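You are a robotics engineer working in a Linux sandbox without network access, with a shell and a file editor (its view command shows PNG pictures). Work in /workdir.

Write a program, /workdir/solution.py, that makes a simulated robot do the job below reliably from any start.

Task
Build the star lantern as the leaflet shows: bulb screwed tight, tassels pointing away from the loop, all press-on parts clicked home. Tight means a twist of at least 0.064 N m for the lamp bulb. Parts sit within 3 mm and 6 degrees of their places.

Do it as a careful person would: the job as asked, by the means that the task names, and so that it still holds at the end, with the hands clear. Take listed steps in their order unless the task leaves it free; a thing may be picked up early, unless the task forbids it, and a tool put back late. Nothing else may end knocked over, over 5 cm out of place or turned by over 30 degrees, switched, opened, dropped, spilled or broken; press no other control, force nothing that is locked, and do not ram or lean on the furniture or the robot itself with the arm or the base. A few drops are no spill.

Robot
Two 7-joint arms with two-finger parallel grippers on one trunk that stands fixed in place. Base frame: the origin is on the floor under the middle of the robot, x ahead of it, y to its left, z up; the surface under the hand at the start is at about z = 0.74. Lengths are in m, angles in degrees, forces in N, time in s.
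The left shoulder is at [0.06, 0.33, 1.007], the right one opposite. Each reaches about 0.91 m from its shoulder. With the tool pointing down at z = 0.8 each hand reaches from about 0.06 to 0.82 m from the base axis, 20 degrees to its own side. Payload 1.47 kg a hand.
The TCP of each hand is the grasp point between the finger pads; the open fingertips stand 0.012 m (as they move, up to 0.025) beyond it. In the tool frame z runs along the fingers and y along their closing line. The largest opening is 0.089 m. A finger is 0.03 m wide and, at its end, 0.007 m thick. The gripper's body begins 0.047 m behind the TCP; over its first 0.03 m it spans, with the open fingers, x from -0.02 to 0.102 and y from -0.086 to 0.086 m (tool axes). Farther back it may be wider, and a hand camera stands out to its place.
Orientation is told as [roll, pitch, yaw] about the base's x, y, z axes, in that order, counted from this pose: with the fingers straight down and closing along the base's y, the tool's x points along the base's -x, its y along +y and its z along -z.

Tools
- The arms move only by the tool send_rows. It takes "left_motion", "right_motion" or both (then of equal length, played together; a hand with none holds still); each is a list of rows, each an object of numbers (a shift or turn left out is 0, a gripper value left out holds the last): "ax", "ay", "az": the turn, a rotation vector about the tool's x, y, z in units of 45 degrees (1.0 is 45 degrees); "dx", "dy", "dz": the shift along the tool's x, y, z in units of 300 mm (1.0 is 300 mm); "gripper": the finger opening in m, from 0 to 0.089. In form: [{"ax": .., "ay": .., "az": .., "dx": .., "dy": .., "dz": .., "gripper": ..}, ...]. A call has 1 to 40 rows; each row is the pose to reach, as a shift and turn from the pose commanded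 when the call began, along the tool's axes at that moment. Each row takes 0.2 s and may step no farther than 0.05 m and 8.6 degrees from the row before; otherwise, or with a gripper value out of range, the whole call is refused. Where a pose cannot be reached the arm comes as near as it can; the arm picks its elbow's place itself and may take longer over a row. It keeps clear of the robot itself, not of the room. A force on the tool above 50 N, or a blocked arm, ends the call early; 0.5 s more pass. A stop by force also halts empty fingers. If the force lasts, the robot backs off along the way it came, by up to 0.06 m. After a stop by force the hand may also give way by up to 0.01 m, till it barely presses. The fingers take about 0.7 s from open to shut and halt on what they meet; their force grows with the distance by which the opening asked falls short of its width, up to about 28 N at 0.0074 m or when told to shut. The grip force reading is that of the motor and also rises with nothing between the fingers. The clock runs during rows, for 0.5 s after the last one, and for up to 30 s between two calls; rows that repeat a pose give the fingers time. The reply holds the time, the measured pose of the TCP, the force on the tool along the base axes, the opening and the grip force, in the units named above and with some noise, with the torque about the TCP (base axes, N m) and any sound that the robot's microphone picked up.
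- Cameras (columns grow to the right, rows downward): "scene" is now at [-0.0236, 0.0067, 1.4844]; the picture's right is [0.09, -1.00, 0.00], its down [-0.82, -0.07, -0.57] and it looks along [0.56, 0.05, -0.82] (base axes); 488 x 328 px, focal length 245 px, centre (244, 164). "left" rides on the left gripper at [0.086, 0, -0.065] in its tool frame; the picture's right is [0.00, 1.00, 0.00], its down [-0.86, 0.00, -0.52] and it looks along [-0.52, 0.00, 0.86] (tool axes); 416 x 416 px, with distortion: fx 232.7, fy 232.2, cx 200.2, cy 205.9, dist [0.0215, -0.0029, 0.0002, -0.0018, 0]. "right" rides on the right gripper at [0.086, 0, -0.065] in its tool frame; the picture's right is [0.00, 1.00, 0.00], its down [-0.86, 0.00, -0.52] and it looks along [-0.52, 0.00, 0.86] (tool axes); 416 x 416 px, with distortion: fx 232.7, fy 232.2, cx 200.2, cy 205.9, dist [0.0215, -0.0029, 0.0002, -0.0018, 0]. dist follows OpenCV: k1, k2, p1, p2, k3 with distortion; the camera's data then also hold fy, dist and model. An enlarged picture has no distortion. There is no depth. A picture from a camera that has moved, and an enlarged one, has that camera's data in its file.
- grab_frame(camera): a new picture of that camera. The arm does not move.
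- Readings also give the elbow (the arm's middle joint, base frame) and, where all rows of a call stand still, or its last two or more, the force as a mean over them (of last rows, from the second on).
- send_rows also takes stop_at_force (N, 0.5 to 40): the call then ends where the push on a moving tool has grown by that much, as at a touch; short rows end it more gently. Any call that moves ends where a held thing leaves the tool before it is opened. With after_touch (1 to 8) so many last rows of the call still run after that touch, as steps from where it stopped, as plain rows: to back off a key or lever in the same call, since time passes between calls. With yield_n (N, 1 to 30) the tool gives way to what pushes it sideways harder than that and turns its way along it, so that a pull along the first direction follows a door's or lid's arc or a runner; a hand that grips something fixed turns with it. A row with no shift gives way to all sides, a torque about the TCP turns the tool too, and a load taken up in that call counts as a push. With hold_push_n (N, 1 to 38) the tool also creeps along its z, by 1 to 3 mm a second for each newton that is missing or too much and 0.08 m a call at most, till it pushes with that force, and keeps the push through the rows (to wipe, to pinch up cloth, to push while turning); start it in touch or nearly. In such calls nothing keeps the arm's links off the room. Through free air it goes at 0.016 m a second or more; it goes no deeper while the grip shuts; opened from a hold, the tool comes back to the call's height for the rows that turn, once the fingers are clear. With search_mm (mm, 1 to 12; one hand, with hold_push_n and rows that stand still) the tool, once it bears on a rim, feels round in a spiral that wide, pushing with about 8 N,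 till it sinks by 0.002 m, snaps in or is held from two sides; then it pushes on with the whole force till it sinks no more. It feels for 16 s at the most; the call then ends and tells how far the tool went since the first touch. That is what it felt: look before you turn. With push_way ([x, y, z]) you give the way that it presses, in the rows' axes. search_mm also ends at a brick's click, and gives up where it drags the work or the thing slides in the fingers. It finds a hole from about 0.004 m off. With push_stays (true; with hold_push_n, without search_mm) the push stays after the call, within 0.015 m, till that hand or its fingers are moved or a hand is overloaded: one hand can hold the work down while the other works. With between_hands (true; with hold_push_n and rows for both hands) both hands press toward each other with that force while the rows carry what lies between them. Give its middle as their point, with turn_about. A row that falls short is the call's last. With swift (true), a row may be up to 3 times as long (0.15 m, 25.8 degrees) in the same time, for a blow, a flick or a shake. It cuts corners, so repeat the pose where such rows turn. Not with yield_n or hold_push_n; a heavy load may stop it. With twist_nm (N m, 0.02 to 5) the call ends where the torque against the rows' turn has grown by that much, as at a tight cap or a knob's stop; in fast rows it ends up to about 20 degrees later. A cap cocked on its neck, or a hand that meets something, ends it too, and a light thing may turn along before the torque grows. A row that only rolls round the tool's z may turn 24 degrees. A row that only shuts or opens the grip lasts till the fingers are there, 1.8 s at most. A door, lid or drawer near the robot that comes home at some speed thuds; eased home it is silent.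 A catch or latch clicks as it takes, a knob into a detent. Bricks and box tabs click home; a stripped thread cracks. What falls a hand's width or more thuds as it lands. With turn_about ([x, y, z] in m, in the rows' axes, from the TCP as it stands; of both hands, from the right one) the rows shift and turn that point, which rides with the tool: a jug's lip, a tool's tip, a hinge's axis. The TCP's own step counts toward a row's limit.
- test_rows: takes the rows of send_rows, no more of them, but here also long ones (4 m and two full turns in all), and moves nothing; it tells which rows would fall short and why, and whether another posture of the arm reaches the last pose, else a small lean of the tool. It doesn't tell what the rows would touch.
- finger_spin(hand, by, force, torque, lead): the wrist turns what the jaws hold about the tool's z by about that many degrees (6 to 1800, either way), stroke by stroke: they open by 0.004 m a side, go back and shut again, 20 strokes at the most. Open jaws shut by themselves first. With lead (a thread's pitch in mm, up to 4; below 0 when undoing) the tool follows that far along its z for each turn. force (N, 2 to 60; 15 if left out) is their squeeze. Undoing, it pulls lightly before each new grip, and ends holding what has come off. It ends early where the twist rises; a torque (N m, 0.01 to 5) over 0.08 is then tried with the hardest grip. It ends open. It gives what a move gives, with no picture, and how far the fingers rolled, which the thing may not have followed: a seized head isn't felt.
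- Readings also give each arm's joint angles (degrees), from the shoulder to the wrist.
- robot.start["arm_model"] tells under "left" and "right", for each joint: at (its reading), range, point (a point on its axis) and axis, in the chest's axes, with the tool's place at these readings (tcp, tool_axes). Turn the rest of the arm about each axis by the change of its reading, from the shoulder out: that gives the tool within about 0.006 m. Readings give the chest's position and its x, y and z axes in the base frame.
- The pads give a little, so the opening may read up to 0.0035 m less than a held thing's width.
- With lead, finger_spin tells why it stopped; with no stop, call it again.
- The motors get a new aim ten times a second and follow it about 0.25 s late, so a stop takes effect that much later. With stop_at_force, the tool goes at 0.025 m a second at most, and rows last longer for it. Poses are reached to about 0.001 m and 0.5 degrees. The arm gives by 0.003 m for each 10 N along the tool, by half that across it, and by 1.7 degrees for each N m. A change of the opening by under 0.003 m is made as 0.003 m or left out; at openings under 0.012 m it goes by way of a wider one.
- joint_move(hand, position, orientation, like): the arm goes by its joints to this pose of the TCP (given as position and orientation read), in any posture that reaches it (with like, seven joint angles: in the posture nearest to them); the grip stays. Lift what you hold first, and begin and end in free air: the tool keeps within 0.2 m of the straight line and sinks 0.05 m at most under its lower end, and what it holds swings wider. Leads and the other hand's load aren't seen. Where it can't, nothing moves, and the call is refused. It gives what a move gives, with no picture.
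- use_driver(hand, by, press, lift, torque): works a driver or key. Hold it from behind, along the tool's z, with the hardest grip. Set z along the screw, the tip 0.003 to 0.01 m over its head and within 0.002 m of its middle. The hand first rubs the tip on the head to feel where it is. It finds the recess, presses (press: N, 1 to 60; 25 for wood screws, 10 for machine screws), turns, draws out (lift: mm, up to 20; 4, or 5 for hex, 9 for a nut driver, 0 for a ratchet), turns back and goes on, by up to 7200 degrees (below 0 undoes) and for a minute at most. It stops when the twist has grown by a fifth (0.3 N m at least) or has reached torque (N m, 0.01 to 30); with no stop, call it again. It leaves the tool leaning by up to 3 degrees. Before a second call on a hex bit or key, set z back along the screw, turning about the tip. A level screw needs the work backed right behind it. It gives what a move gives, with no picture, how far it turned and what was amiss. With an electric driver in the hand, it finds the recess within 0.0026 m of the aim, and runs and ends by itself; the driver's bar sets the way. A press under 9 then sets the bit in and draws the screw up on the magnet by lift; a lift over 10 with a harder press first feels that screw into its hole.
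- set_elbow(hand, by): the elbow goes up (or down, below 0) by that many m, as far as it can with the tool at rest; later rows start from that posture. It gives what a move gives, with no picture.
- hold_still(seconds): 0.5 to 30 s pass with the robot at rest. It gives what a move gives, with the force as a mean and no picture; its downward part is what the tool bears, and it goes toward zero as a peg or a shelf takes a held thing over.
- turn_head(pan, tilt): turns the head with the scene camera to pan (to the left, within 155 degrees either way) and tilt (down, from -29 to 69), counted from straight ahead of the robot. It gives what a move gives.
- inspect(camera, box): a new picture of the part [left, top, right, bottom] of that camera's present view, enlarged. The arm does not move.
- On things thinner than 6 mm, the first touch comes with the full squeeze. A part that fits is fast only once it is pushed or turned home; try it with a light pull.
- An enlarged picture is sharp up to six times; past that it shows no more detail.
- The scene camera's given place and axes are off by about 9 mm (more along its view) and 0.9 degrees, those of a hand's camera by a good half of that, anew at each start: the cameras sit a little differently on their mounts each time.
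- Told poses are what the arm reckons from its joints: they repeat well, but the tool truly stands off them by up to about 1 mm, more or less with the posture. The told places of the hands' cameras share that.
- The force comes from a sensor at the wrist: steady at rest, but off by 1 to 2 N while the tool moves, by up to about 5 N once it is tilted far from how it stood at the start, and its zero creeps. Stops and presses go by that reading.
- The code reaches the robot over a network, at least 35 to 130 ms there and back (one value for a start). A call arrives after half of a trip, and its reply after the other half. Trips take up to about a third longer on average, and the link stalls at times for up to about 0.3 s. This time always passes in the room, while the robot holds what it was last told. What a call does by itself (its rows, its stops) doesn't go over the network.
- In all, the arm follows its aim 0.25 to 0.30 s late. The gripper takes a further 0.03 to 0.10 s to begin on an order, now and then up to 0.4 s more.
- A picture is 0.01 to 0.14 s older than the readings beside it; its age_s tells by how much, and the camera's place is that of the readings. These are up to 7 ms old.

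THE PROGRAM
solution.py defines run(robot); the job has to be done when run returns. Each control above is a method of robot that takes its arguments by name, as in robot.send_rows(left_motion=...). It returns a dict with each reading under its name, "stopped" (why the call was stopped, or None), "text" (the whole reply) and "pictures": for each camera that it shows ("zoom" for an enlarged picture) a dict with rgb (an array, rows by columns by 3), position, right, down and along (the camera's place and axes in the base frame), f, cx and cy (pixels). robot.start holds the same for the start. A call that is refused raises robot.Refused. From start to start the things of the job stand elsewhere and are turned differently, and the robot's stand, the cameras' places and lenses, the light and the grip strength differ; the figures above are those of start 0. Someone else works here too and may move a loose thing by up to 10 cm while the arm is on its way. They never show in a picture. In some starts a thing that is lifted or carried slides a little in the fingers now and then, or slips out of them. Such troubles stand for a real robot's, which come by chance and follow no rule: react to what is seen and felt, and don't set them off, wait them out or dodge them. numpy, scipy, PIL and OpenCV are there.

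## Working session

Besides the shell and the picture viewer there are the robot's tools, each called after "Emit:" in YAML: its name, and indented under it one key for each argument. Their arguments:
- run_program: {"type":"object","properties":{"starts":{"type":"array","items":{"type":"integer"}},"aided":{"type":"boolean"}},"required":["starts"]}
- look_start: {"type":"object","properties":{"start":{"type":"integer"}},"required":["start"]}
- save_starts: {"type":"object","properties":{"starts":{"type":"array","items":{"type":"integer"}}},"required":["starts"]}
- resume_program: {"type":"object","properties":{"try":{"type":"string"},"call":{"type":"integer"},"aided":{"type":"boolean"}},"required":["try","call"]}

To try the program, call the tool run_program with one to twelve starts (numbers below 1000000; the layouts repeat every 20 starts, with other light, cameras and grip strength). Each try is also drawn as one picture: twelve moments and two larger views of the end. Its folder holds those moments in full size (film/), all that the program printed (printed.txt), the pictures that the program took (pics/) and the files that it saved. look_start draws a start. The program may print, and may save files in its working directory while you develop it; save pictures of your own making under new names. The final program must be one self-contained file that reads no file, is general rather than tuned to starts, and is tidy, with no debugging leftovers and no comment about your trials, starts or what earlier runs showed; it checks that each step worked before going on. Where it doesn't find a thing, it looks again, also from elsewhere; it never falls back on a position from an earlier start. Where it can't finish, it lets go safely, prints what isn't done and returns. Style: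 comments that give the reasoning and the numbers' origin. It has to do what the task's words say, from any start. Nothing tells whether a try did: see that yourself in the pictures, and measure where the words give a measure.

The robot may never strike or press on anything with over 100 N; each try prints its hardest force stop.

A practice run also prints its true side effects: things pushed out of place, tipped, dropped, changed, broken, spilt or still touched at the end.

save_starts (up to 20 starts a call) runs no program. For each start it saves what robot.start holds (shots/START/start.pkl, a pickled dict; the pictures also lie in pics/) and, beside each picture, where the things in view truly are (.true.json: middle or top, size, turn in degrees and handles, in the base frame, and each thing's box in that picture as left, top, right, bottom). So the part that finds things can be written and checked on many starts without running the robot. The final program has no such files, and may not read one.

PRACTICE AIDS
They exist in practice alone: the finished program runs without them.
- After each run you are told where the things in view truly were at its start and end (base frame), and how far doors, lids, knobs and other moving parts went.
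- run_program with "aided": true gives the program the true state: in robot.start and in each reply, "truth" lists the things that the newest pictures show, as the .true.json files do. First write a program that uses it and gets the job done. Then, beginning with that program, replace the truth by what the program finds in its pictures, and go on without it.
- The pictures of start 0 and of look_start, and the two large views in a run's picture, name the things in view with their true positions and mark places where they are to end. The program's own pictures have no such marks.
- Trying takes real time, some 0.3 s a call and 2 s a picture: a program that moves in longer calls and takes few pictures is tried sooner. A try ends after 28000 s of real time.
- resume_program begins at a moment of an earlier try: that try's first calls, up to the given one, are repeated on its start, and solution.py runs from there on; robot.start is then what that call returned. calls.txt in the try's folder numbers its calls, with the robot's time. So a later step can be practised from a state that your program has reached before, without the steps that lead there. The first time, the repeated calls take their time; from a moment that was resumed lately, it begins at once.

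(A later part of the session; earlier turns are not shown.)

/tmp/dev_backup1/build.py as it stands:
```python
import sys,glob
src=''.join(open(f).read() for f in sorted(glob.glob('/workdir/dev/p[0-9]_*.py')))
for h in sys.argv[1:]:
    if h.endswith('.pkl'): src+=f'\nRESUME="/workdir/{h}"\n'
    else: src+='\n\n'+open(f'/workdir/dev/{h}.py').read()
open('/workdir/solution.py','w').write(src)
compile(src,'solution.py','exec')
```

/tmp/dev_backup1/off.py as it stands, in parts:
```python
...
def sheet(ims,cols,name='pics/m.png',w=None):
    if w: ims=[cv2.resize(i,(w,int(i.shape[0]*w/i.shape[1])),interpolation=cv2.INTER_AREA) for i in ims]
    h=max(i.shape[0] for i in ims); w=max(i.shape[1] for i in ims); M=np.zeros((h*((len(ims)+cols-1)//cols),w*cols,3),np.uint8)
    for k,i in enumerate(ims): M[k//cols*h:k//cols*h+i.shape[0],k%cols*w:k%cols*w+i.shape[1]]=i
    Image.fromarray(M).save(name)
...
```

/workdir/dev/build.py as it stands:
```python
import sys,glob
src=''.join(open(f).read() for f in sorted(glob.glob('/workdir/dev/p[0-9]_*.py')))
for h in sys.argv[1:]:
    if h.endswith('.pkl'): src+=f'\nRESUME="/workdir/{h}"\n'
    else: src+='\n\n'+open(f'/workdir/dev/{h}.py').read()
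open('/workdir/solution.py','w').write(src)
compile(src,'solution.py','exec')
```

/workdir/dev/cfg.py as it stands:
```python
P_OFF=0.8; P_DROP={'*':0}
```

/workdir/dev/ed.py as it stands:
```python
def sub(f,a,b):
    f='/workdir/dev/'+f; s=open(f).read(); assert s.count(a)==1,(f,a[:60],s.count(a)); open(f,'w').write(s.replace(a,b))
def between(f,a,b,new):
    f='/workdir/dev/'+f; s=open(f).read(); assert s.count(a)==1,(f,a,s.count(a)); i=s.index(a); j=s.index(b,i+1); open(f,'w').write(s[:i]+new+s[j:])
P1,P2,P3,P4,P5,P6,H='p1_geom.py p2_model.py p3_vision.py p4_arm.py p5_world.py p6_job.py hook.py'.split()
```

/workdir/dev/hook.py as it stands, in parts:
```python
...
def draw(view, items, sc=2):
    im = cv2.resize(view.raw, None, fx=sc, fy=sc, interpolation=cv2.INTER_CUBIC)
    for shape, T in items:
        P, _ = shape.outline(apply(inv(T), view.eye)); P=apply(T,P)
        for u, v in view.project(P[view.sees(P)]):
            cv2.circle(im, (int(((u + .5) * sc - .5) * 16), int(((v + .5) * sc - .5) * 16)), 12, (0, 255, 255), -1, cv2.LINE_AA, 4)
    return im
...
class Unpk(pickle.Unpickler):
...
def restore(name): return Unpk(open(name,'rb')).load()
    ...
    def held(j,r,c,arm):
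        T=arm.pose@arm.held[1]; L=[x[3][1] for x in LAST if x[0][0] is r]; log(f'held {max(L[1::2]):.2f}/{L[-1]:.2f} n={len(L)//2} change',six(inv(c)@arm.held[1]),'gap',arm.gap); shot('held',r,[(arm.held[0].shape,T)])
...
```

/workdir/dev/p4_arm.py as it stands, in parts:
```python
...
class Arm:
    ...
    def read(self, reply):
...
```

```bash
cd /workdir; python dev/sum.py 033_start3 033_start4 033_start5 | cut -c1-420
```

```text
## 033_start3
 G15[rosette] G1
45 bulb: R(ln64,t26) h.91 INJECT off [ 1.7 -0.8] v17.0 S(0.2 -0.6 -9.7 F-0 2s stopped in row 3 (right hand): it sank and bears again, or is held from two sides; the com) ok.79/.86z6.2 ok.87/.84z-0.7
75 shade: R(ln64,t31) h.88 INJECT off [-1.6  0.3] v8.9 S(-0.3 0.1 -0.4 F10 17s) h.88 v9.2 S(0.8 -0.1 -5.3 F1 3s stopped in row 3 (right hand): it sank and bears again, or is held from two sides; the com) b16 ok.87/.86z-0.8 v5.8 *snap b42
120 slat 1: L(ln0,t0) h.81 ok.60/.65
139 slat 2: L(ln-8,t8) h.85 v1.6 ok.82/.73
156 slat 3: L(ln-8,t9) h.85 ok.73/.74
175 slat 4: L(ln-8,t8) h.82~22mm/3 !!no way to the place of the slat 4 go_over
187 slat 4: v4.4 laid[435 219 754 0 0 0 6] hunt(413 219 754 -1 0 0 0.76) hunt(413 219 754 1 -0 -180 0.77) L(ln-8,t8) h.83 ok.71/.72
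222 bead: R(ln-24,t24) h.87~3mm/1 INJECT off [1.5 0.3] v36.4 S(-3.1 2.4 -33.6 F0 7s stopped in row 3 (right hand): it sank and bears again, or is held from two sides; the com) ok.82/.83z1.3
245 slat 5: !!no way to take a slat best_plan
245 slat 5: hunt(395 373 753 41 4 166 0.80) L(ln0,t42) L(ln-8,t6) L(ln0,t45) L(ln-8,t8) !!no way to take a slat best_plan
262 slat 5: hunt(395 373 753 44 3 166 0.80) L(ln0,t44) L(ln-8,t5) L(ln0,t45) L(ln-8,t6) L(ln0,t45) !!the fingers missed the slat take
287 slat 5: hunt(395 374 752 -36 -3 -21 0.78) hunt(395 374 752 -30 -4 -21 0.73) L(ln0,t31) L(ln-8,t5) L(ln0,t26) L(ln-8,t8) !!no way to take a slat best_plan
310 slat 5: hunt(395 374 751 -30 -3 -20 0.75) hunt(395 374 752 -30 -3 -20 0.78) L(ln0,t30) L(ln-8,t5) L(ln0,t36) L(ln-8,t4) L(ln0,t36) !!the slat does not lie as it seemed approach
334 slat 5: L(ln-8,t9) !!no way to take a slat best_plan
336 slat 5: hunt(395 375 752 -30 -4 -20 0.71) hunt(395 375 751 -30 -3 -20 0.78) L(ln0,t30) L(ln-8,t5) L(ln0,t27) L(ln0,t39) L(ln-8,t7) !!the slat does not lie as it seemed approach
360 slat 5: !!no way to take a slat best_plan
360 slat 5: hunt(395 374 751 -31 -3 -20 0.77) hunt(395 374 752 -30 -3 -20 0.69) L(ln0,t30) L(ln-8,t5) L(ln0,t25) L(ln-8,t8) L(ln0,t36) !!the slat does not lie as it seemed approach
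384 slat 5: L(ln0,t4) !!no way to take a slat best_plan
FINAL bulb:[0,-1,0] shade:[0,-1,1] slat 1:[0,0,0]y0 slat 2:[0,0,0]y0 slat 3:[0,-1,0]y1 slat 4:[0,-1,0]y0 bead:[1,-1,0] slat 5:[41,-20,-12]y73 rosette 1:[-46,-158,-42]y13 rosette 2:[-272,-207,-22]y10 rosette 3:[-110,-33,-28]y10 rosette 4:[-146,-266,-36]y13 rosette 5:[-127,-179,-40]y10 star:[-124,-504,-63]y35 tassel 1:[172,-503,-5]y-163 tassel 2:[231,-492,-5]y-163
end real 1074
## 033_start4
 G14[star,bulb] G2
44 bulb: R(ln56,t34) hunt(288 -356 750 2 88 1 0.69) hunt(288 -356 752 -92 86 -94 0.56) R(ln64,t26) h.92 v8.0 ok.88/.90z6.1 ok.86/.85z-0.8
93 shade: R(ln64,t30) hunt(632 -486 763 89 -48 8 0.79) hunt(639 -541 765 106 -84 170 0.38) G1 R(ln64,t30) h.88 INJECT off [-0.8  1. ] v8.6 S(3.0 -3.0 -6.1 F1 7s stopped in row 3 (right hand): it sank and bears again, or is held from two sides; the com) b16 ok.85/.89z-0.3 v5.6 *snap b42
155 slat 1: L(ln0,t0) h.82 v1.6 ok.59/.72
173 slat 2: L(ln0,t1) h.84 ok.62/.83
190 slat 3: L(ln8,t9) h.83~5mm/1 ok.60/.63
207 slat 4: L(ln-8,t8) h.85 v1.9 ok.56/.68
224 bead: R(ln-16,t16) h.96 INJECT off [ 2.  -0.4] v36.4 S(-3.9 2.9 -33.9 F0 9s stopped in row 3 (right hand): it sank and bears again, or is held from two sides; the com) ok.90/.91z0.6
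245 slat 5: !!no way to take a slat best_plan
245 slat 5: hunt(429 260 753 -1 0 -180 0.78) hunt(429 260 753 0 -0 -180 0.70) L(ln-8,t8) h.84 ok.78/.59
277 rosette 1: R(ln-8,t8) h.75 v4.1 *snap b16 ok.87/.88z1.1
302 rosette 2: R(ln0,t0) h.78 v2.8 *snap b16 ok.93/.94z1.0
325 rosette 3: R(ln0,t0) h.76 INJECT off [ 0.3 -1.2] v3.1 *snap b16 ok.90/.90z1.2
347 rosette 4: R(ln-8,t7) h.77 INJECT off [-1.8  0.2] v10.4 *snap S(1.6 0.1 -8.5 F0 5s stopped in row 3 (right hand): it sank and bears again, or is held from two sides; the com) ok.87/.86z-0.2
366 rosette 5: R(ln-8,t7) h.73 INJECT off [-1.8 -0.8] v11.7 *snap S(0.6 0.9 -8.4 F-0 2s stopped in row 3 (right hand): it sank and bears again, or is held from two sides; the com) ok.89/.88z0.8
385 star: R(ln-8,t8) h.80 v4.7 *snap b16 ok.89/.89z2.4
406 tassel 1: R(ln16,t16) h.83 INJECT off [1.  0.4] v8.2 *snap b16 ok.86/.84z0.1
431 tassel 2: R(ln0,t0) h.82 INJECT off [-1.  -1.3] v10.1 S(1.6 0.0 -7.4 F0 4s stopped in row 3 (right hand): it sank and bears again, or is held from two sides; the com) b16 ok.85/.85z0.9 v3.3 *snap b42
FINAL bulb:[0,0,0] shade:[0,0,1] slat 1:[1,0,0]y0 slat 2:[0,0,0]y0 slat 3:[0,0,0]y0 slat 4:[0,1,0]y0 bead:[1,0,0] slat 5:[0,1,0]y0 rosette 1:[0,0,-1]y0 rosette 2:[0,1,-2]y0 rosette 3:[-1,0,-1]y0 rosette 4:[0,0,-1]y0 rosette 5:[0,0,-1]y0 star:[-4,-1,2]y-1 tassel 1:[1,-59,-1]y0 tassel 2:[1,1,-1]y0
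end real 994
## 033_start5
 G16
39 bulb: L(ln64,t29) !!joint_move was refused: it found no way there; nothing moved call
52 bulb: v3.7 laid[245 -100 753 91 75 0 26] hunt(246 -101 752 96 89 6 0.85) L(ln64,t29) !!joint_move was refused: it found no way there; nothing moved call
80 bulb: v4.6 laid[229 -107 754 91 75 45 26] hunt(119 -321 751 45 85 162 0.45) !!out of the right arm's reach visit !!out of the right arm's reach visit hunt(0 0 0 0 0 0 0.00) G1 R(ln64,t29) h.96 v7.4 ok.86/.94z5.9 ok.91/.90z-0.5
125 shade: R(ln56,t33) !!the shade slipped out of the fingers read
135 shade: hunt(360 -304 761 87 -63 146 0.85) R(ln56,t33) h.86 INJECT off [-0.2 -1.1] v8.7 S(-3.2 2.1 -6.0 F0 5s stopped in row 3 (right hand): it sank and bears again, or is held from two sides; the com) b16 LANT0.98/3 ok.94/.93z0.7 v6.8 *snap !!the right arm could not follow: stopped in row 1 (right hand): the hel
183 shade: hunt(476 -1 750 -0 0 -0 IN 0.88)
191 slat 1: L(ln8,t4) L(ln-8,t3) h.87 ok.68/.76
216 slat 2: L(ln0,t0) h.87 v1.8 ok.72/.81
235 slat 3: L(ln-8,t8) h.83 v3.7 ok.65/.76
252 slat 4: L(ln-8,t9) h.91 v2.5 ok.65/.79
269 bead: R(ln8,t8) h.92 v2.3 ok.96/.95z0.9
291 slat 5: L(ln0,t1) h.88 v2.3 ok.75/.64
314 rosette 1: L(ln-8,t8) h.77 v3.5 *snap b16 ok.89/.89z1.0
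337 rosette 2: R(ln-8,t8) h.76 INJECT off [-1.1 -0.9] v9.9 *snap S(0.5 0.5 -8.5 F0 2s stopped in row 3 (right hand): it sank and bears again, or is held from two sides; the com) ok.93/.92z0.4
362 rosette 3: R(ln-8,t8) h.74 INJECT off [1.1 1.9] v10.9 *snap S(-2.7 -3.0 -8.7 F0 4s stopped in row 3 (right hand): it sank and bears again, or is held from two sides; the com) ok.90/.89z0.1
381 rosette 4: R(ln8,t9) h.72 INJECT off [-1.4  0.6] v10.6 *snap S(0.6 -2.1 -8.4 F-1 4s stopped in row 3 (right hand): it sank and bears again, or is held from two sides; the com) ok.91/.90z0.2
402 rosette 5: R(ln-8,t8) h.74 INJECT off [-0.4 -1.4] v4.2 *snap b16 ok.89/.88z0.7
423 star: R(ln0,t0) h.83 INJECT off [-0.6  1.1] v5.2 *snap b16 ok.87/.88z1.9
444 tassel 1: R(ln-32,t32) h.84 INJECT off [1.6 0.9] v10.3 S(0.0 0.0 -0.1 F7 17s) h.83 v2.4 b16 ok.88/.88z1.1 v4.4 *snap b42
484 tassel 2: R(ln-8,t8) h.81~2mm/4 INJECT off [-1.7  0.4] v2.6 b16 ok.89/.89z1.6 v4.2 *snap b42
FINAL bulb:[0,0,0] shade:[0,0,1] slat 1:[1,-1,0]y0 slat 2:[0,0,0]y0 slat 3:[0,0,0]y0 slat 4:[0,-1,0]y0 bead:[0,0,0] slat 5:[0,0,0]y0 rosette 1:[0,0,-1]y0 rosette 2:[0,1,-2]y1 rosette 3:[0,0,-1]y1 rosette 4:[0,0,-1]y0 rosette 5:[0,0,-1]y0 star:[1,0,2]y-1 tassel 1:[2,0,-1]y0 tassel 2:[2,60,-1]y0
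end real 986
```

```bash
cd /workdir; ls runs/033_start3/[hv]*.pkl | tr '\n' ' ' | sed 's#runs/033_start3/##g'; grep -n "slat 4\|held" runs/033_start3/log.txt | sed -n 7,14p | cut -c1-170; sed -n '/^28[0-7] /p' runs/033_start3/calls.log | cut -c1-200; python - <<'EOF'
exec(open('/workdir/dev/off.py').read())
f=sorted(glob.glob('runs/033_start3/h2[5-6]*.pkl'))[0]
t,part,views,spot,reach,hints,r=restore(f)
ims=[draw(v,[],1) for v in views[:2]]
v,items=restore(sorted(glob.glob('runs/033_start3/v18*held.pkl'))[0]); ims.append(draw(v,items,2))
sheet(ims,3,w=520)
EOF
```

```text
h199.pkl h205.pkl h253.pkl h269.pkl h295.pkl h301.pkl h317.pkl h323.pkl h343.pkl h349.pkl h367.pkl h373.pkl v057_held.pkl v064_check.pkl v075_check.pkl v089_held.pkl v096_held.pkl v107_check.pkl v134_held.pkl v139_check.pkl v151_held.pkl v156_check.pkl v170_held.pkl v175_check.pkl v187_held.pkl v217_held.pkl v222_check.pkl v238_held.pkl v245_check.pkl v245_trouble.pkl v262_trouble.pkl v287_trouble.pkl v310_trouble.pkl v334_trouble.pkl v336_trouble.pkl v360_trouble.pkl v384_trouble.pkl v386_trouble.pkl 47:[151 343s] held 0.85/0.84 n=1 change [ 0.1   0.05  0.45 -0.13  0.32  0.13] gap 0.016
55:[170 374s] held 0.85/0.85 n=1 change [ 0.54  0.1  -0.18 -0.33 -0.09  0.17] gap 0.016
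60:[175 382s] ===== slat 4 real 395
61:[175 382s] plan slat 4 left  cost 1.4 at [389. 301. 753.   0.   0.  -0.] grip [ 53.  -0.  28.   0.  -8. 180.] tilt 8 cpu 0.8
63:[187 419s] held 0.82/0.70 n=97 change [22.05  0.2   0.13 -3.21  2.61  0.05] gap 0.016
65:[187 419s] TROUBLE no way to the place of the slat 4 go_over
66:[187 419s] ===== slat 4 real 444
71:[205 456s] plan slat 4 left  cost 1.0 at [ 413.  219.  754.    1.   -0. -180.] grip [-54.   0.  28.   0.  -8.  -0.] tilt 8 cpu 0.6
281 659.6 send_rows left [457.3 379.2 873.5] [46.1, 2.0, 165.1] F[0.3, -1.7, 0.4] T[0.22, 0.02, -0.05] gap 0.0284   ''  
282 660.8 send_rows left [457.5 379.5 818.5] [46.1, 2.0, 165.0] F[0.5, -1.6, 0.4] T[0.21, 0.04, -0.07] gap 0.0284   ''  
284 669.3 send_rows left [456.4 378.8 808.5] [43.6, 3.2, 165.5] F[0.4, -1.7, 0.2] T[0.18, 0.04, -0.06] gap 0.0284   ''  
285 674.0 send_rows left [457.  379.3 777.4] [43.6, 3.3, 165.5] F[0.2, -1.6, 0.4] T[0.2, 0.02, -0.04] gap 0.0284 4  ''  
286 675.0 send_rows left [456.9 379.2 777.3] [43.6, 3.2, 165.5] F[0.1, -1.7, 0.4] T[0.21, 0.01, -0.04] gap 0.0   ''  
287 676.4 send_rows left [456.9 379.2 777.3] [43.6, 3.2, 165.5] F[0.2, -1.6, 0.4] T[0.2, 0.02, -0.05] gap 0.028   ''  
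```

View /workdir/pics/m.png

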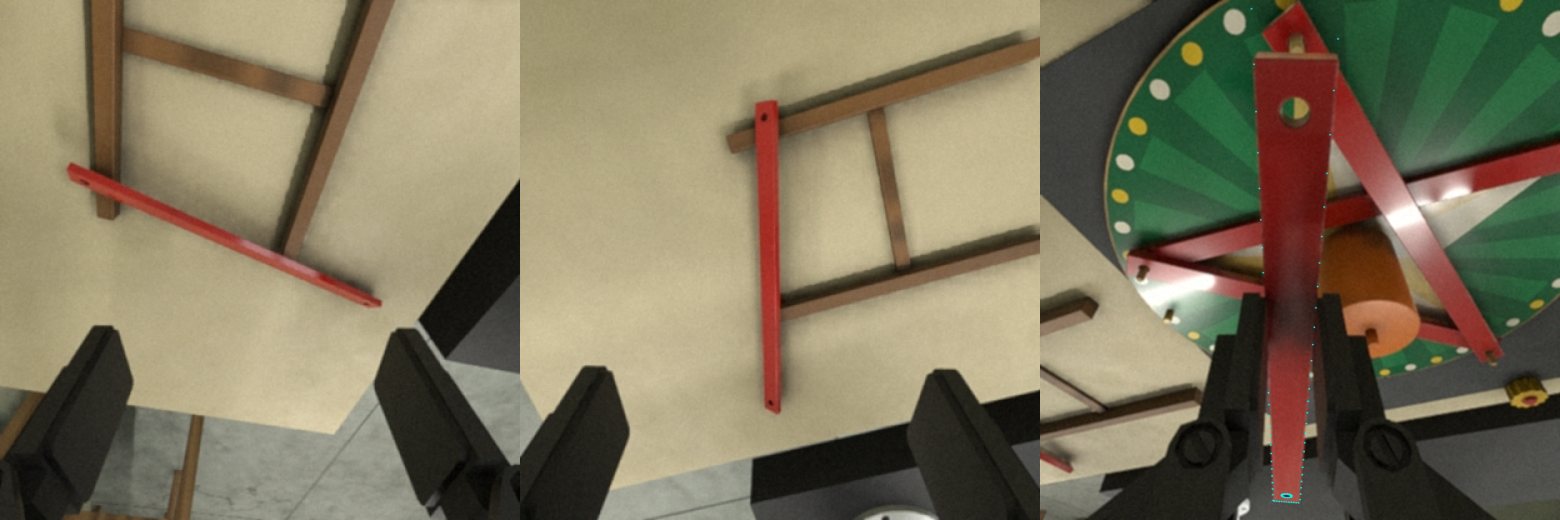

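```bash
cd /workdir; sed -n '/^\(49\|5[0-2]\) /p' runs/033_start5/calls.log | cut -c1-120; sed -n '51,53p' runs/033_start5/calls.txt | cut -c1-300; grep "plan" runs/033_start4/log.txt | sed -n 1,4p | cut -c1-150; python - <<'EOF'
exec(open('/workdir/dev/off.py').read())
fs=sorted(glob.glob('runs/033_start4/h1[01]*.pkl')); print(fs)
t,part,views,spot,reach,hints,r=restore(fs[1])
ims=[draw(v,[(part.shape,r[0].pose)],1) for v in views]
import os
print(sorted(os.listdir('runs/033_start4/pics'))[-3:])
sheet(ims,3,w=400)
EOF
```

```text
49 98.3 send_rows left [ 251.7 -136.8  777.5] [16.5, -25.2, 85.9] F[0.0, -0.2, 0.3] T[0.03, 0.03, 0.02] gap 0.0244   '' 
50 99.7 send_rows left [ 251.8 -136.6  846.6] [16.5, -25.2, 85.9] F[0.1, 0.0, -0.9] T[0.04, 0.04, 0.01] gap 0.0244   '' 
51 102.0 joint_move left [ 251.8 -137.1  887.9] [16.5, -25.1, 85.9] F[0.2, 0.3, -0.5] T[-0.02, 0.05, 0.03] gap 0.0244   
51 102.0 s joint_move
52 104.6 s joint_move
53 105.8 s send_rows
[44 84s] plan bulb right  cost 4.8 at [ 252. -397.  754.  179.   90.  177.] grip [-19.   0.  44.   0.  56. 180.] tilt 34 cpu 0.8
[64 135s] plan bulb right  cost 5.3 at [ 288. -356.  752.  -92.   86.  -94.] grip [-21.   0.  41.   0.  64. 180.] tilt 26 cpu 0.8
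[93 247s] plan shade right  cost 5.1 at [ 631. -485.  765.  177.   89.   95.] grip [ -14.   -4.   34.    0.   64. -165.] tilt 30 cpu 1.1
[117 285s] plan shade right  cost 5.3 at [ 632. -486.  762.   46.   90.  -36.] grip [ -14.   -4.   34.    0.   64. -165.] tilt 30 cpu 1.5
['runs/033_start4/h109.pkl', 'runs/033_start4/h117.pkl']
['493_zoom.png', '505_scene.json', '505_scene.png']
```

View /workdir/pics/m.png

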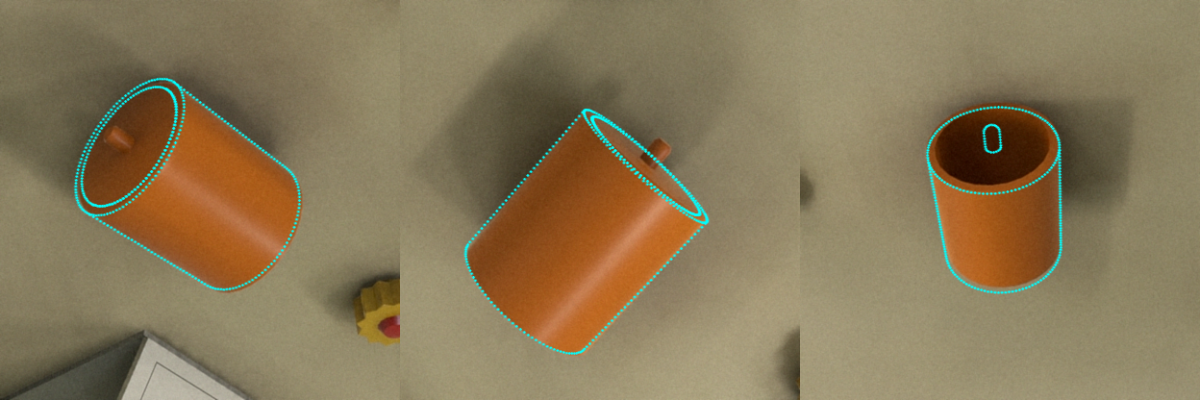

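```bash
cd /workdir && wc -l dev/p*.py && ls runs | tail -5
```

```text
  169 dev/p1_geom.py
  191 dev/p2_model.py
  342 dev/p3_vision.py
  186 dev/p4_arm.py
  249 dev/p5_world.py
  666 dev/p6_job.py
 1803 total
032_start2
032_start4
033_start3
033_start4
033_start5
```

```bash
cd /workdir && cat dev/p1_*.py dev/p2_*.py
```

```text
"""Builds the star lantern: finds each part, carries it to its place, presses it home and checks it.

Poses are 4 x 4 matrices in metres. Shapes are written in millimetres, as they were measured in
enlarged pictures. The fits leave less than a millimetre of play, which is less than the error of
the arms and cameras, so a held part and the lantern are always measured by the same camera from
the same spot: the errors common to both then drop out.
"""
import functools
import itertools
import re
from dataclasses import dataclass

import cv2
import numpy as np
from numpy.linalg import inv, norm
from scipy.optimize import least_squares
from scipy.spatial import ConvexHull, KDTree
from scipy.spatial.transform import Rotation

MM = 0.001
X, Y, Z = np.eye(3)
DOWN = np.diag([-1.0, 1.0, -1.0, 1.0])  # the tool at roll, pitch and yaw 0
TABLE = 0.74                            # the height that the task gives; the cameras refine it


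class Trouble(Exception):
    """A step did not go as it should and has to be tried anew."""


class Link:
    """The robot's controls, with an ear on every reply: only its snap tells that a part is home."""

    def __init__(self, robot):
        self.robot, self.start, self.snaps = robot, robot.start, 0

    def call(self, control, **arguments):
        try:
            reply = getattr(self.robot, control)(**arguments)
        except self.robot.Refused as refusal:
            raise Trouble(f'{control} was refused: {refusal}') from refusal
        self.snaps += bool(re.search(r'heard:.*(snap|click)', reply['text']))
        return reply


# ---------------------------------------------------------------------------------------------
# Poses and shapes

def pose(position=(0, 0, 0), axes=np.eye(3)):
    T = np.eye(4)
    T[:3, :3], T[:3, 3] = axes, position
    return T


def turn(axis, degrees):
    return pose(axes=Rotation.from_rotvec(np.radians(degrees) * axis).as_matrix())


def nudge(x):
    """The pose of a shift x[:3] and a rotation vector x[3:]."""
    return pose(x[:3], Rotation.from_rotvec(x[3:]).as_matrix())


def motion(T):
    """The shift and the rotation vector of a pose."""
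    return np.r_[T[:3, 3], Rotation.from_matrix(T[:3, :3]).as_rotvec()]


def raised(T, height):
    return pose(height * Z) @ T


def apply(T, points):
    return np.asarray(points) @ T[:3, :3].T + T[:3, 3]


def apart(A, B):
    """Distance and angle (degrees) between two poses."""
    cosine = (np.trace(A[:3, :3].T @ B[:3, :3]) - 1) / 2
    return norm(A[:3, 3] - B[:3, 3]), np.degrees(np.arccos(np.clip(cosine, -1, 1)))


def tilt(T):
    """How far a tool leans from pointing straight down, in degrees."""
    return np.degrees(np.arccos(np.clip(-T[2, 2], -1, 1)))


def heading(direction):
    return np.degrees(np.arctan2(direction[1], direction[0]))


def polar(radius, degrees, z=0.0):
    return np.array([radius * np.cos(np.radians(degrees)), radius * np.sin(np.radians(degrees)), z])


def lathe(*profile, at=(0, 0, 0)):
    """Corners of a round body, from (radius, height) pairs."""
    step = 10 if max(profile)[0] > 6 else 20
    return np.array([polar(r, a, z) + at for r, z in profile for a in range(0, 360, step)]) * MM


def ring(radius, z, x=0):
    """The rim of a hole, as a thin disc just off the face."""
    return lathe((radius, z - 0.005), (radius, z + 0.005), at=(x, 0, 0))


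def block(xs, ys, zs):
    return np.array(list(itertools.product(xs, ys, zs))) * MM


def toothed(count, outer, inner, heights):
    """One convex wedge for each point of a star or tooth of a wheel."""
    half = 180 / count
    wedge = [(0, 0), (inner, -half), (outer, 0), (inner, half)]
    return [np.array([polar(r, a + 2 * half * k, z) for r, a in wedge for z in heights]) * MM
            for k in range(count)]


class Shape:
    """A union of convex pieces, each given by its corners."""

    def __init__(self, *pieces):
        self.pieces, self.planes, marks, cloud = pieces, [], [], []
        for k, corners in enumerate(pieces):
            hull = ConvexHull(corners)
            faces = hull.equations
            self.planes.append(np.unique(faces.round(7), axis=0))
            for face, (ends, neighbours) in enumerate(zip(hull.simplices, hull.neighbors)):
                for i, other in enumerate(neighbours):
                    if other > face and faces[face, :3] @ faces[other, :3] < 0.9999:
                        a, b = corners[np.delete(ends, i)]
                        count = int(np.ceil(norm(b - a) / (1.5 * MM)))
                        spots = a + np.outer((np.arange(count) + 0.5) / count, b - a)
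                        rest = np.r_[(b - a) / norm(b - a), faces[face, :3], faces[other, :3], k]
                        # Long edges get fewer marks, or they would outvote the ends of a slat.
                        marks.append(np.c_[spots, np.tile(rest, (count, 1))][::max(1, count // 25)])
                        cloud.extend(spots)
        # Marks along all edges: place, direction, the normals of the two faces, and the piece.
        self.marks, self.along, self.left, self.right, self.owner = np.hsplit(np.vstack(marks), [3, 6, 9, 12])
        self.corners = np.vstack(pieces)
        self.middle = (self.corners.min(0) + self.corners.max(0)) / 2
        self.cloud = np.array(cloud)[np.unique(np.round(np.array(cloud) / (3 * MM)), axis=0, return_index=True)[1]]
        spread = ((self.cloud - self.middle) ** 2).mean(0)
        self.radii = np.sqrt(spread.sum() - spread)  # about its three axes

    def placed(self, T):
        return [apply(T, piece) for piece in self.pieces]

    def distance(self, points):
        """A lower bound of the distance to the nearest of the points; below zero if one is inside."""
        return min((points @ p[:, :3].T + p[:, 3]).max(1).min(initial=1.0) for p in self.planes)

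    def hides(self, points, eye, owner=None, margin=0.05 * MM):
        """Which points are hidden from the eye by pieces other than their owner."""
        hidden = np.zeros(len(points), bool)
        for k, planes in enumerate(self.planes):
            slope = (eye - points) @ planes[:, :3].T + 1e-12
            crossing = (margin - points @ planes[:, :3].T - planes[:, 3]) / slope
            enters = np.where(slope < 0, crossing, 0).max(1).clip(0)
            leaves = np.where(slope > 0, crossing, 1).min(1)
            hidden |= (enters < leaves) & (owner != k)
        return hidden

    def outline(self, eye):
        """The marks on the silhouette and on visible sharp edges, with their directions."""
        left, right = (((eye - self.marks) * normal).sum(1) > 0 for normal in (self.left, self.right))
        sharp = (self.left * self.right).sum(1) < 0.5
        shown = np.flatnonzero((left != right) | (left & sharp))
        shown = shown[~self.hides(self.marks[shown], eye, self.owner[shown, 0])]
        return self.marks[shown], self.along[shown]


# ---------------------------------------------------------------------------------------------
# The kit. A part's origin is the mouth of the hole in its underside (the bulb's: its tip), and its
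# z points up once it is fitted. The lantern's origin is the middle of its face, with x to the loop.

@dataclass(frozen=True, eq=False)
class Hold:
    """Where the pads may lie on a part. They close along the frame's y, and the tool may lean about it."""
    frame: np.ndarray
    width: float
    cost: float


def holds(width, z, xs=(0,), spins=(0,), roll=0):
    return tuple(Hold(pose(np.array([x, 0, z]) * MM) @ turn(X, roll) @ turn(Z, spin), width * MM, 0.3 * rank)
                 for rank, x in enumerate(xs) for spin in spins)


def tipped(axis, *angles):
    return tuple((axis, angle) for angle in angles)


@dataclass(frozen=True, eq=False)
class Part:
    name: str
    shape: Shape
    colours: tuple
    period: float         # degrees about its z after which it looks the same; 0 if it is round
    rests: tuple          # (axis, degrees) from upright: the ways it lies when it is laid out
    lays: tuple           # the ways in which it may be let go: it stays so, or falls upright
    holds: tuple          # those with which it can be fitted
    bare: float           # the fingers then stay this far above its underside
    turners: tuple = ()   # holds that only serve to turn it over
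    crown: tuple = None   # press-on parts: the height of the face to press, and the finger gap for it

    def turns(self):
        return [turn(Z, angle) for angle in range(0, 360, self.period or 15)]

    def nearest(self, T, near):
        """Of the poses that look like T, the one that is turned least from near."""
        R = T[:3, :3].T @ near[:3, :3]
        angle = heading([R[0, 0] + R[1, 1], R[1, 0] - R[0, 1]])
        return T @ turn(Z, round(angle / self.period) * self.period if self.period else angle)

    def flipped(self, T, axis=X, degrees=180):
        return T @ pose(self.shape.middle) @ turn(axis, degrees) @ pose(-self.shape.middle)

    def levelled(self, T):
        """T turned the short way so that one of its sides is down, and then tipped onto each of the others."""
        up = max((side * axis for axis in (X, Y, Z) for side in (1, -1)), key=lambda axis: T[2, :3] @ axis)
        hinge = np.cross(up, T[2, :3])
        T = self.flipped(T, hinge / (norm(hinge) + 1e-9), np.degrees(np.arcsin(norm(hinge))))
        return [T] + [self.flipped(T, axis, degrees) for axis in (X, Y) for degrees in (90, 180, 270)]

    def lying(self, T, floor):
        """The turn of T, with the part's middle over the origin and its lowest corner on the floor."""
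        T = pose(axes=T[:3, :3]) @ pose(-self.shape.middle)
        return raised(T, floor - apply(T, self.shape.corners)[:, 2].min())


UPRIGHT, LYING = tipped(Y, 0), tipped(Y, 90)
HOLE = Shape(ring(2.9, -0.1))  # in the underside of a rosette, the star and a tassel

BULB = Part('bulb', Shape(lathe((4, 0), (6.75, 3.1), (6.75, 17.5)),
                          lathe((9.1, 17.6), (12.5, 23), (12.5, 38), (9.5, 44), (4, 46))),
            ('white',), 0, LYING, tipped(Y, 90, -90), holds(25, 31), 12 * MM)
SHADE = Part('shade', Shape(lathe((24.05, 0), (24.05, 54.2)), ring(21, -0.1), lathe((2.8, 54.3), (2.8, 62), (2.2, 63))),
             ('orange',), 0, LYING + UPRIGHT, tipped(Y, 0, 90, -90), holds(48, 32), 9 * MM, crown=(54 * MM, 16 * MM))
SLAT = Part('slat', Shape(block((-129, 129), (-7.9, 7.9), (0, 6)),
                          *(ring(2.9, z, x) for x in (-118.9, 118.9) for z in (-0.1, 6.1))),
            ('red',), 180, UPRIGHT, tipped(X, 0, 50, -50), holds(16, 3, (50, 60, 40, 75, 20), (180,)), 0.8 * MM,
            turners=holds(6, 3, (20, 0, 40), (0, 180), roll=90))
SLAT_END = Shape(block((105, 129), (-7.9, 7.9), (0, 6)), ring(2.9, 6.1, 118.9))
BEAD = Part('bead', Shape(lathe((7, 0), (7, 18)), ring(2.9, -0.1), ring(2.9, 18.1)),
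            ('blue',), 0, UPRIGHT + LYING, tipped(Y, 0, 90, -90), holds(13.6, 10), 3 * MM)
ROSETTE = Part('rosette', Shape(*(apply(turn(Z, 15), tooth) for tooth in toothed(12, 15.8, 13.5, (2.4, 14.1))),
                                lathe((13, 0), (13, 2.39)), lathe((6.9, 14.11), (5, 17.3))),
               ('yellow', 'red'), 30, UPRIGHT, tipped(Y, 0, 25, -25, 90, -90), holds(30, 8), 2 * MM, crown=(16 * MM, 0))
STAR = Part('star', Shape(*toothed(5, 23.8, 12, (1.5, 12.8)), lathe((7, 0), (7, 1.49))),
            ('white',), 72, UPRIGHT, tipped(Y, 0, 25, -25, -90), holds(45.6, 7, (7.4,), (0, 180)), 2 * MM, crown=(14 * MM, 0))
TASSEL = Part('tassel', Shape(lathe((8.9, 0), (8.9, 12.5), (8.4, 13)), block((8, 21), (-3.9, 3.9), (1, 7.5)),
                              block((21.1, 31.2), (-7.2, 7.2), (-5.8, 9.3)),
                              *(apply(pose(np.array([30, 2.73 * k, 0]) * MM) @ turn(Z, 3.15 * k),
                                      block((0, length), (-1.25, 1.25), (-5.8, 10)))
                                for k, length in zip(np.arange(-2.5, 3), (43, 40) * 3))),
              ('yellow', 'magenta'), 360, UPRIGHT, tipped(X, 0, 20, -20, 90, -90), holds(18, 7, spins=(0, 180)), 2 * MM,
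              turners=holds(82, 4, (32,), (90, 270)), crown=(13 * MM, 0))
PARTS = (SLAT, TASSEL, ROSETTE, SHADE, BEAD, STAR, BULB)

# The posts in the order in which the slats join them, with the heights of collar and top (mm).
POSTS = [polar(125, 144 * k) for k in range(5)]
COLLARS, POST_TOPS = (0, 0, 6, 12, 18), (39, 21, 27, 33, 39)
PEGS = [np.array([-131.6, y, 0]) for y in (30, -30)]
DISC, FACE = 146 * MM, 10 * MM  # the back's radius, and its face's height over the table
MAT, RAILS = 2 * MM, 14 * MM     # the heights of the mat under it, and of the rails under the slats
FITTINGS = Shape(*(lathe((2.5, 0), (2.5, top - 1), (1.7, top), at=at) for at, top in zip(POSTS, POST_TOPS)),
                 *(lathe((7, 0), (7, collar), at=at) for at, collar in zip(POSTS, COLLARS) if collar),
                 *(lathe((2.8, 0), (2.8, 8), (2, 9), at=at) for at in PEGS),
                 lathe((10.5, 0), (10.5, 18)), lathe((20.7, 0), (20.7, 7)))
BACK = Shape(*(lathe((radius, -8), (radius, 0)) for radius in range(146, 30, -16)),  # in rings, to mark its face too
             lathe((11, -5), (11, -2), at=(157, 0, 0)))                              # the loop


@dataclass(frozen=True, eq=False)
class Step:
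    name: str
    part: Part
    seat: np.ndarray  # the part's pose on the lantern
    entry: float      # how far above the seat it first meets its post, peg or socket


def leaflet_steps():
    def step(name, part, at, z, entry, facing=0):
        return Step(name, part, pose((at + z * Z) * MM) @ turn(Z, facing), entry * MM)

    def slat(k):
        a, b = k, (k + 1) % 5
        return step(f'slat {k + 1}', SLAT, (POSTS[a] + POSTS[b]) / 2, 6 * k,
                    max(POST_TOPS[a], POST_TOPS[b]) - 6 * k, heading(POSTS[b] - POSTS[a]))

    middle = np.zeros(3)
    return [step('bulb', BULB, middle, 1, 17), step('shade', SHADE, middle, 0, 7),
            *map(slat, range(4)), step('bead', BEAD, POSTS[0], 6, 33), slat(4),
            *(step(f'rosette {k + 1}', ROSETTE, POSTS[k], POST_TOPS[k] - 8, 8, 15) for k in range(5)),
            step('star', STAR, middle, 54, 9),
            *(step(f'tassel {k + 1}', TASSEL, PEGS[k], 0, 9, 180) for k in range(2))]


STEPS = leaflet_steps()


class Print:
    """The pattern on the lantern's face: a star, and 40 dots of 4 mm radius round the rim."""
    star = np.array([polar((125, 47.7)[k % 2], 36 * k) for k in range(10)]) * MM
    dots = np.array([polar(138, 9 * k) for k in range(40)]) * MM
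    whites = np.array([polar(r, 72 * k + a) for k in range(5) for r, a in ((50, -12), (65, -7), (80, -4), (45, -20))]) * MM

    def __init__(self):
        marks = [(dot + polar(4 * MM, a), polar(1, a + 90)) for dot in self.dots for a in range(0, 360, 30)]
        for a, b in zip(self.star, np.roll(self.star, -1, axis=0)):
            marks += [(a + (b - a) * t, (b - a) / norm(b - a)) for t in np.linspace(0.1, 0.9, 20)]
        self.marks, self.along = np.array(marks).transpose(1, 0, 2)

    def outline(self, eye):
        """All edges run anticlockwise round what is pale."""
        return self.marks, self.along

    def patches(self, colours):
        """The convex patches that have one of the colours: each point of the star is half yellow, half white."""
        halves = [np.array([0 * X, self.star[k], self.star[k - 9]]) for k in range(10)]
        dots = [dot + lathe((4, 0)) for dot in self.dots]
        return [patch for k, patch in enumerate(halves + dots) if ('yellow', 'white')[k % 2] in colours]

    def green(self, cell):
        """A map of the face: 1 where it is green, -1 where it is pale and just outside it."""
        size = int((DISC + 10 * MM) / cell)
        x, y = np.mgrid[-size:size + 1, -size:size + 1] * cell
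        face = np.where(np.hypot(x, y) < DISC, 1, -1 * (np.hypot(x, y) < size * cell)).astype(np.float32)
        for corners in [self.star] + [dot + lathe((4, 0)) for dot in self.dots]:
            cv2.fillPoly(face, [((corners[:, 1::-1] / cell + size) * 16).astype(np.int32)], -1, shift=4)
        return face


PRINT = Print()

# ---------------------------------------------------------------------------------------------
# The hand, in tool axes, as measured in side views

PAD = 16 * MM  # half a finger's width
OPENING, RELEASE = 12 * MM, 8 * MM  # by how much the fingers open wider than a part, to take it and to let go
BODY = Shape(block((-25, 25), (-51, 51), (-47, -130)))
BULK = Shape(*BODY.pieces, block((-60, -30), (-18, 18), (-85, -130)),      # the box on its back
             np.vstack([block((70, 108), (-16, 16), (-80, -95)), block((94,), (-16, 16), (-64,)),
                        block((30,), (-8, 8), (-130,))]),                  # the camera on its stalk
             lathe((45, -130), (50, -190), (105, -215), (105, -290)))      # the wrist


def fingertip(gap):
    """How far the fingertips stand beyond the TCP: they swing on links of 55 mm."""
    return 0.012 + np.sqrt(0.055 ** 2 - (0.035465 - (0.0889 - gap) / 2) ** 2) - 0.04204


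@functools.cache
def fingers(gap_mm):
    tip = fingertip(gap_mm * MM) / MM
    pad = block((-16, 16), (0, 8), (0, -40))
    back = np.vstack([block((-8, 8), (0, 8), (0,)), block((-8, 8), (15,), (-9,)), block((-14, 14), (0, 30), (-55,))])
    knuckle = np.vstack([block((-8, 8), (0, 30), (-55,)), block((-8, 8), (0, 54), (-68, -80))])
    return Shape(*((piece + np.array([0, gap_mm / 2, tip]) * MM) * [1, side, 1]
                   for piece in (pad, back, knuckle) for side in (1, -1)))
```

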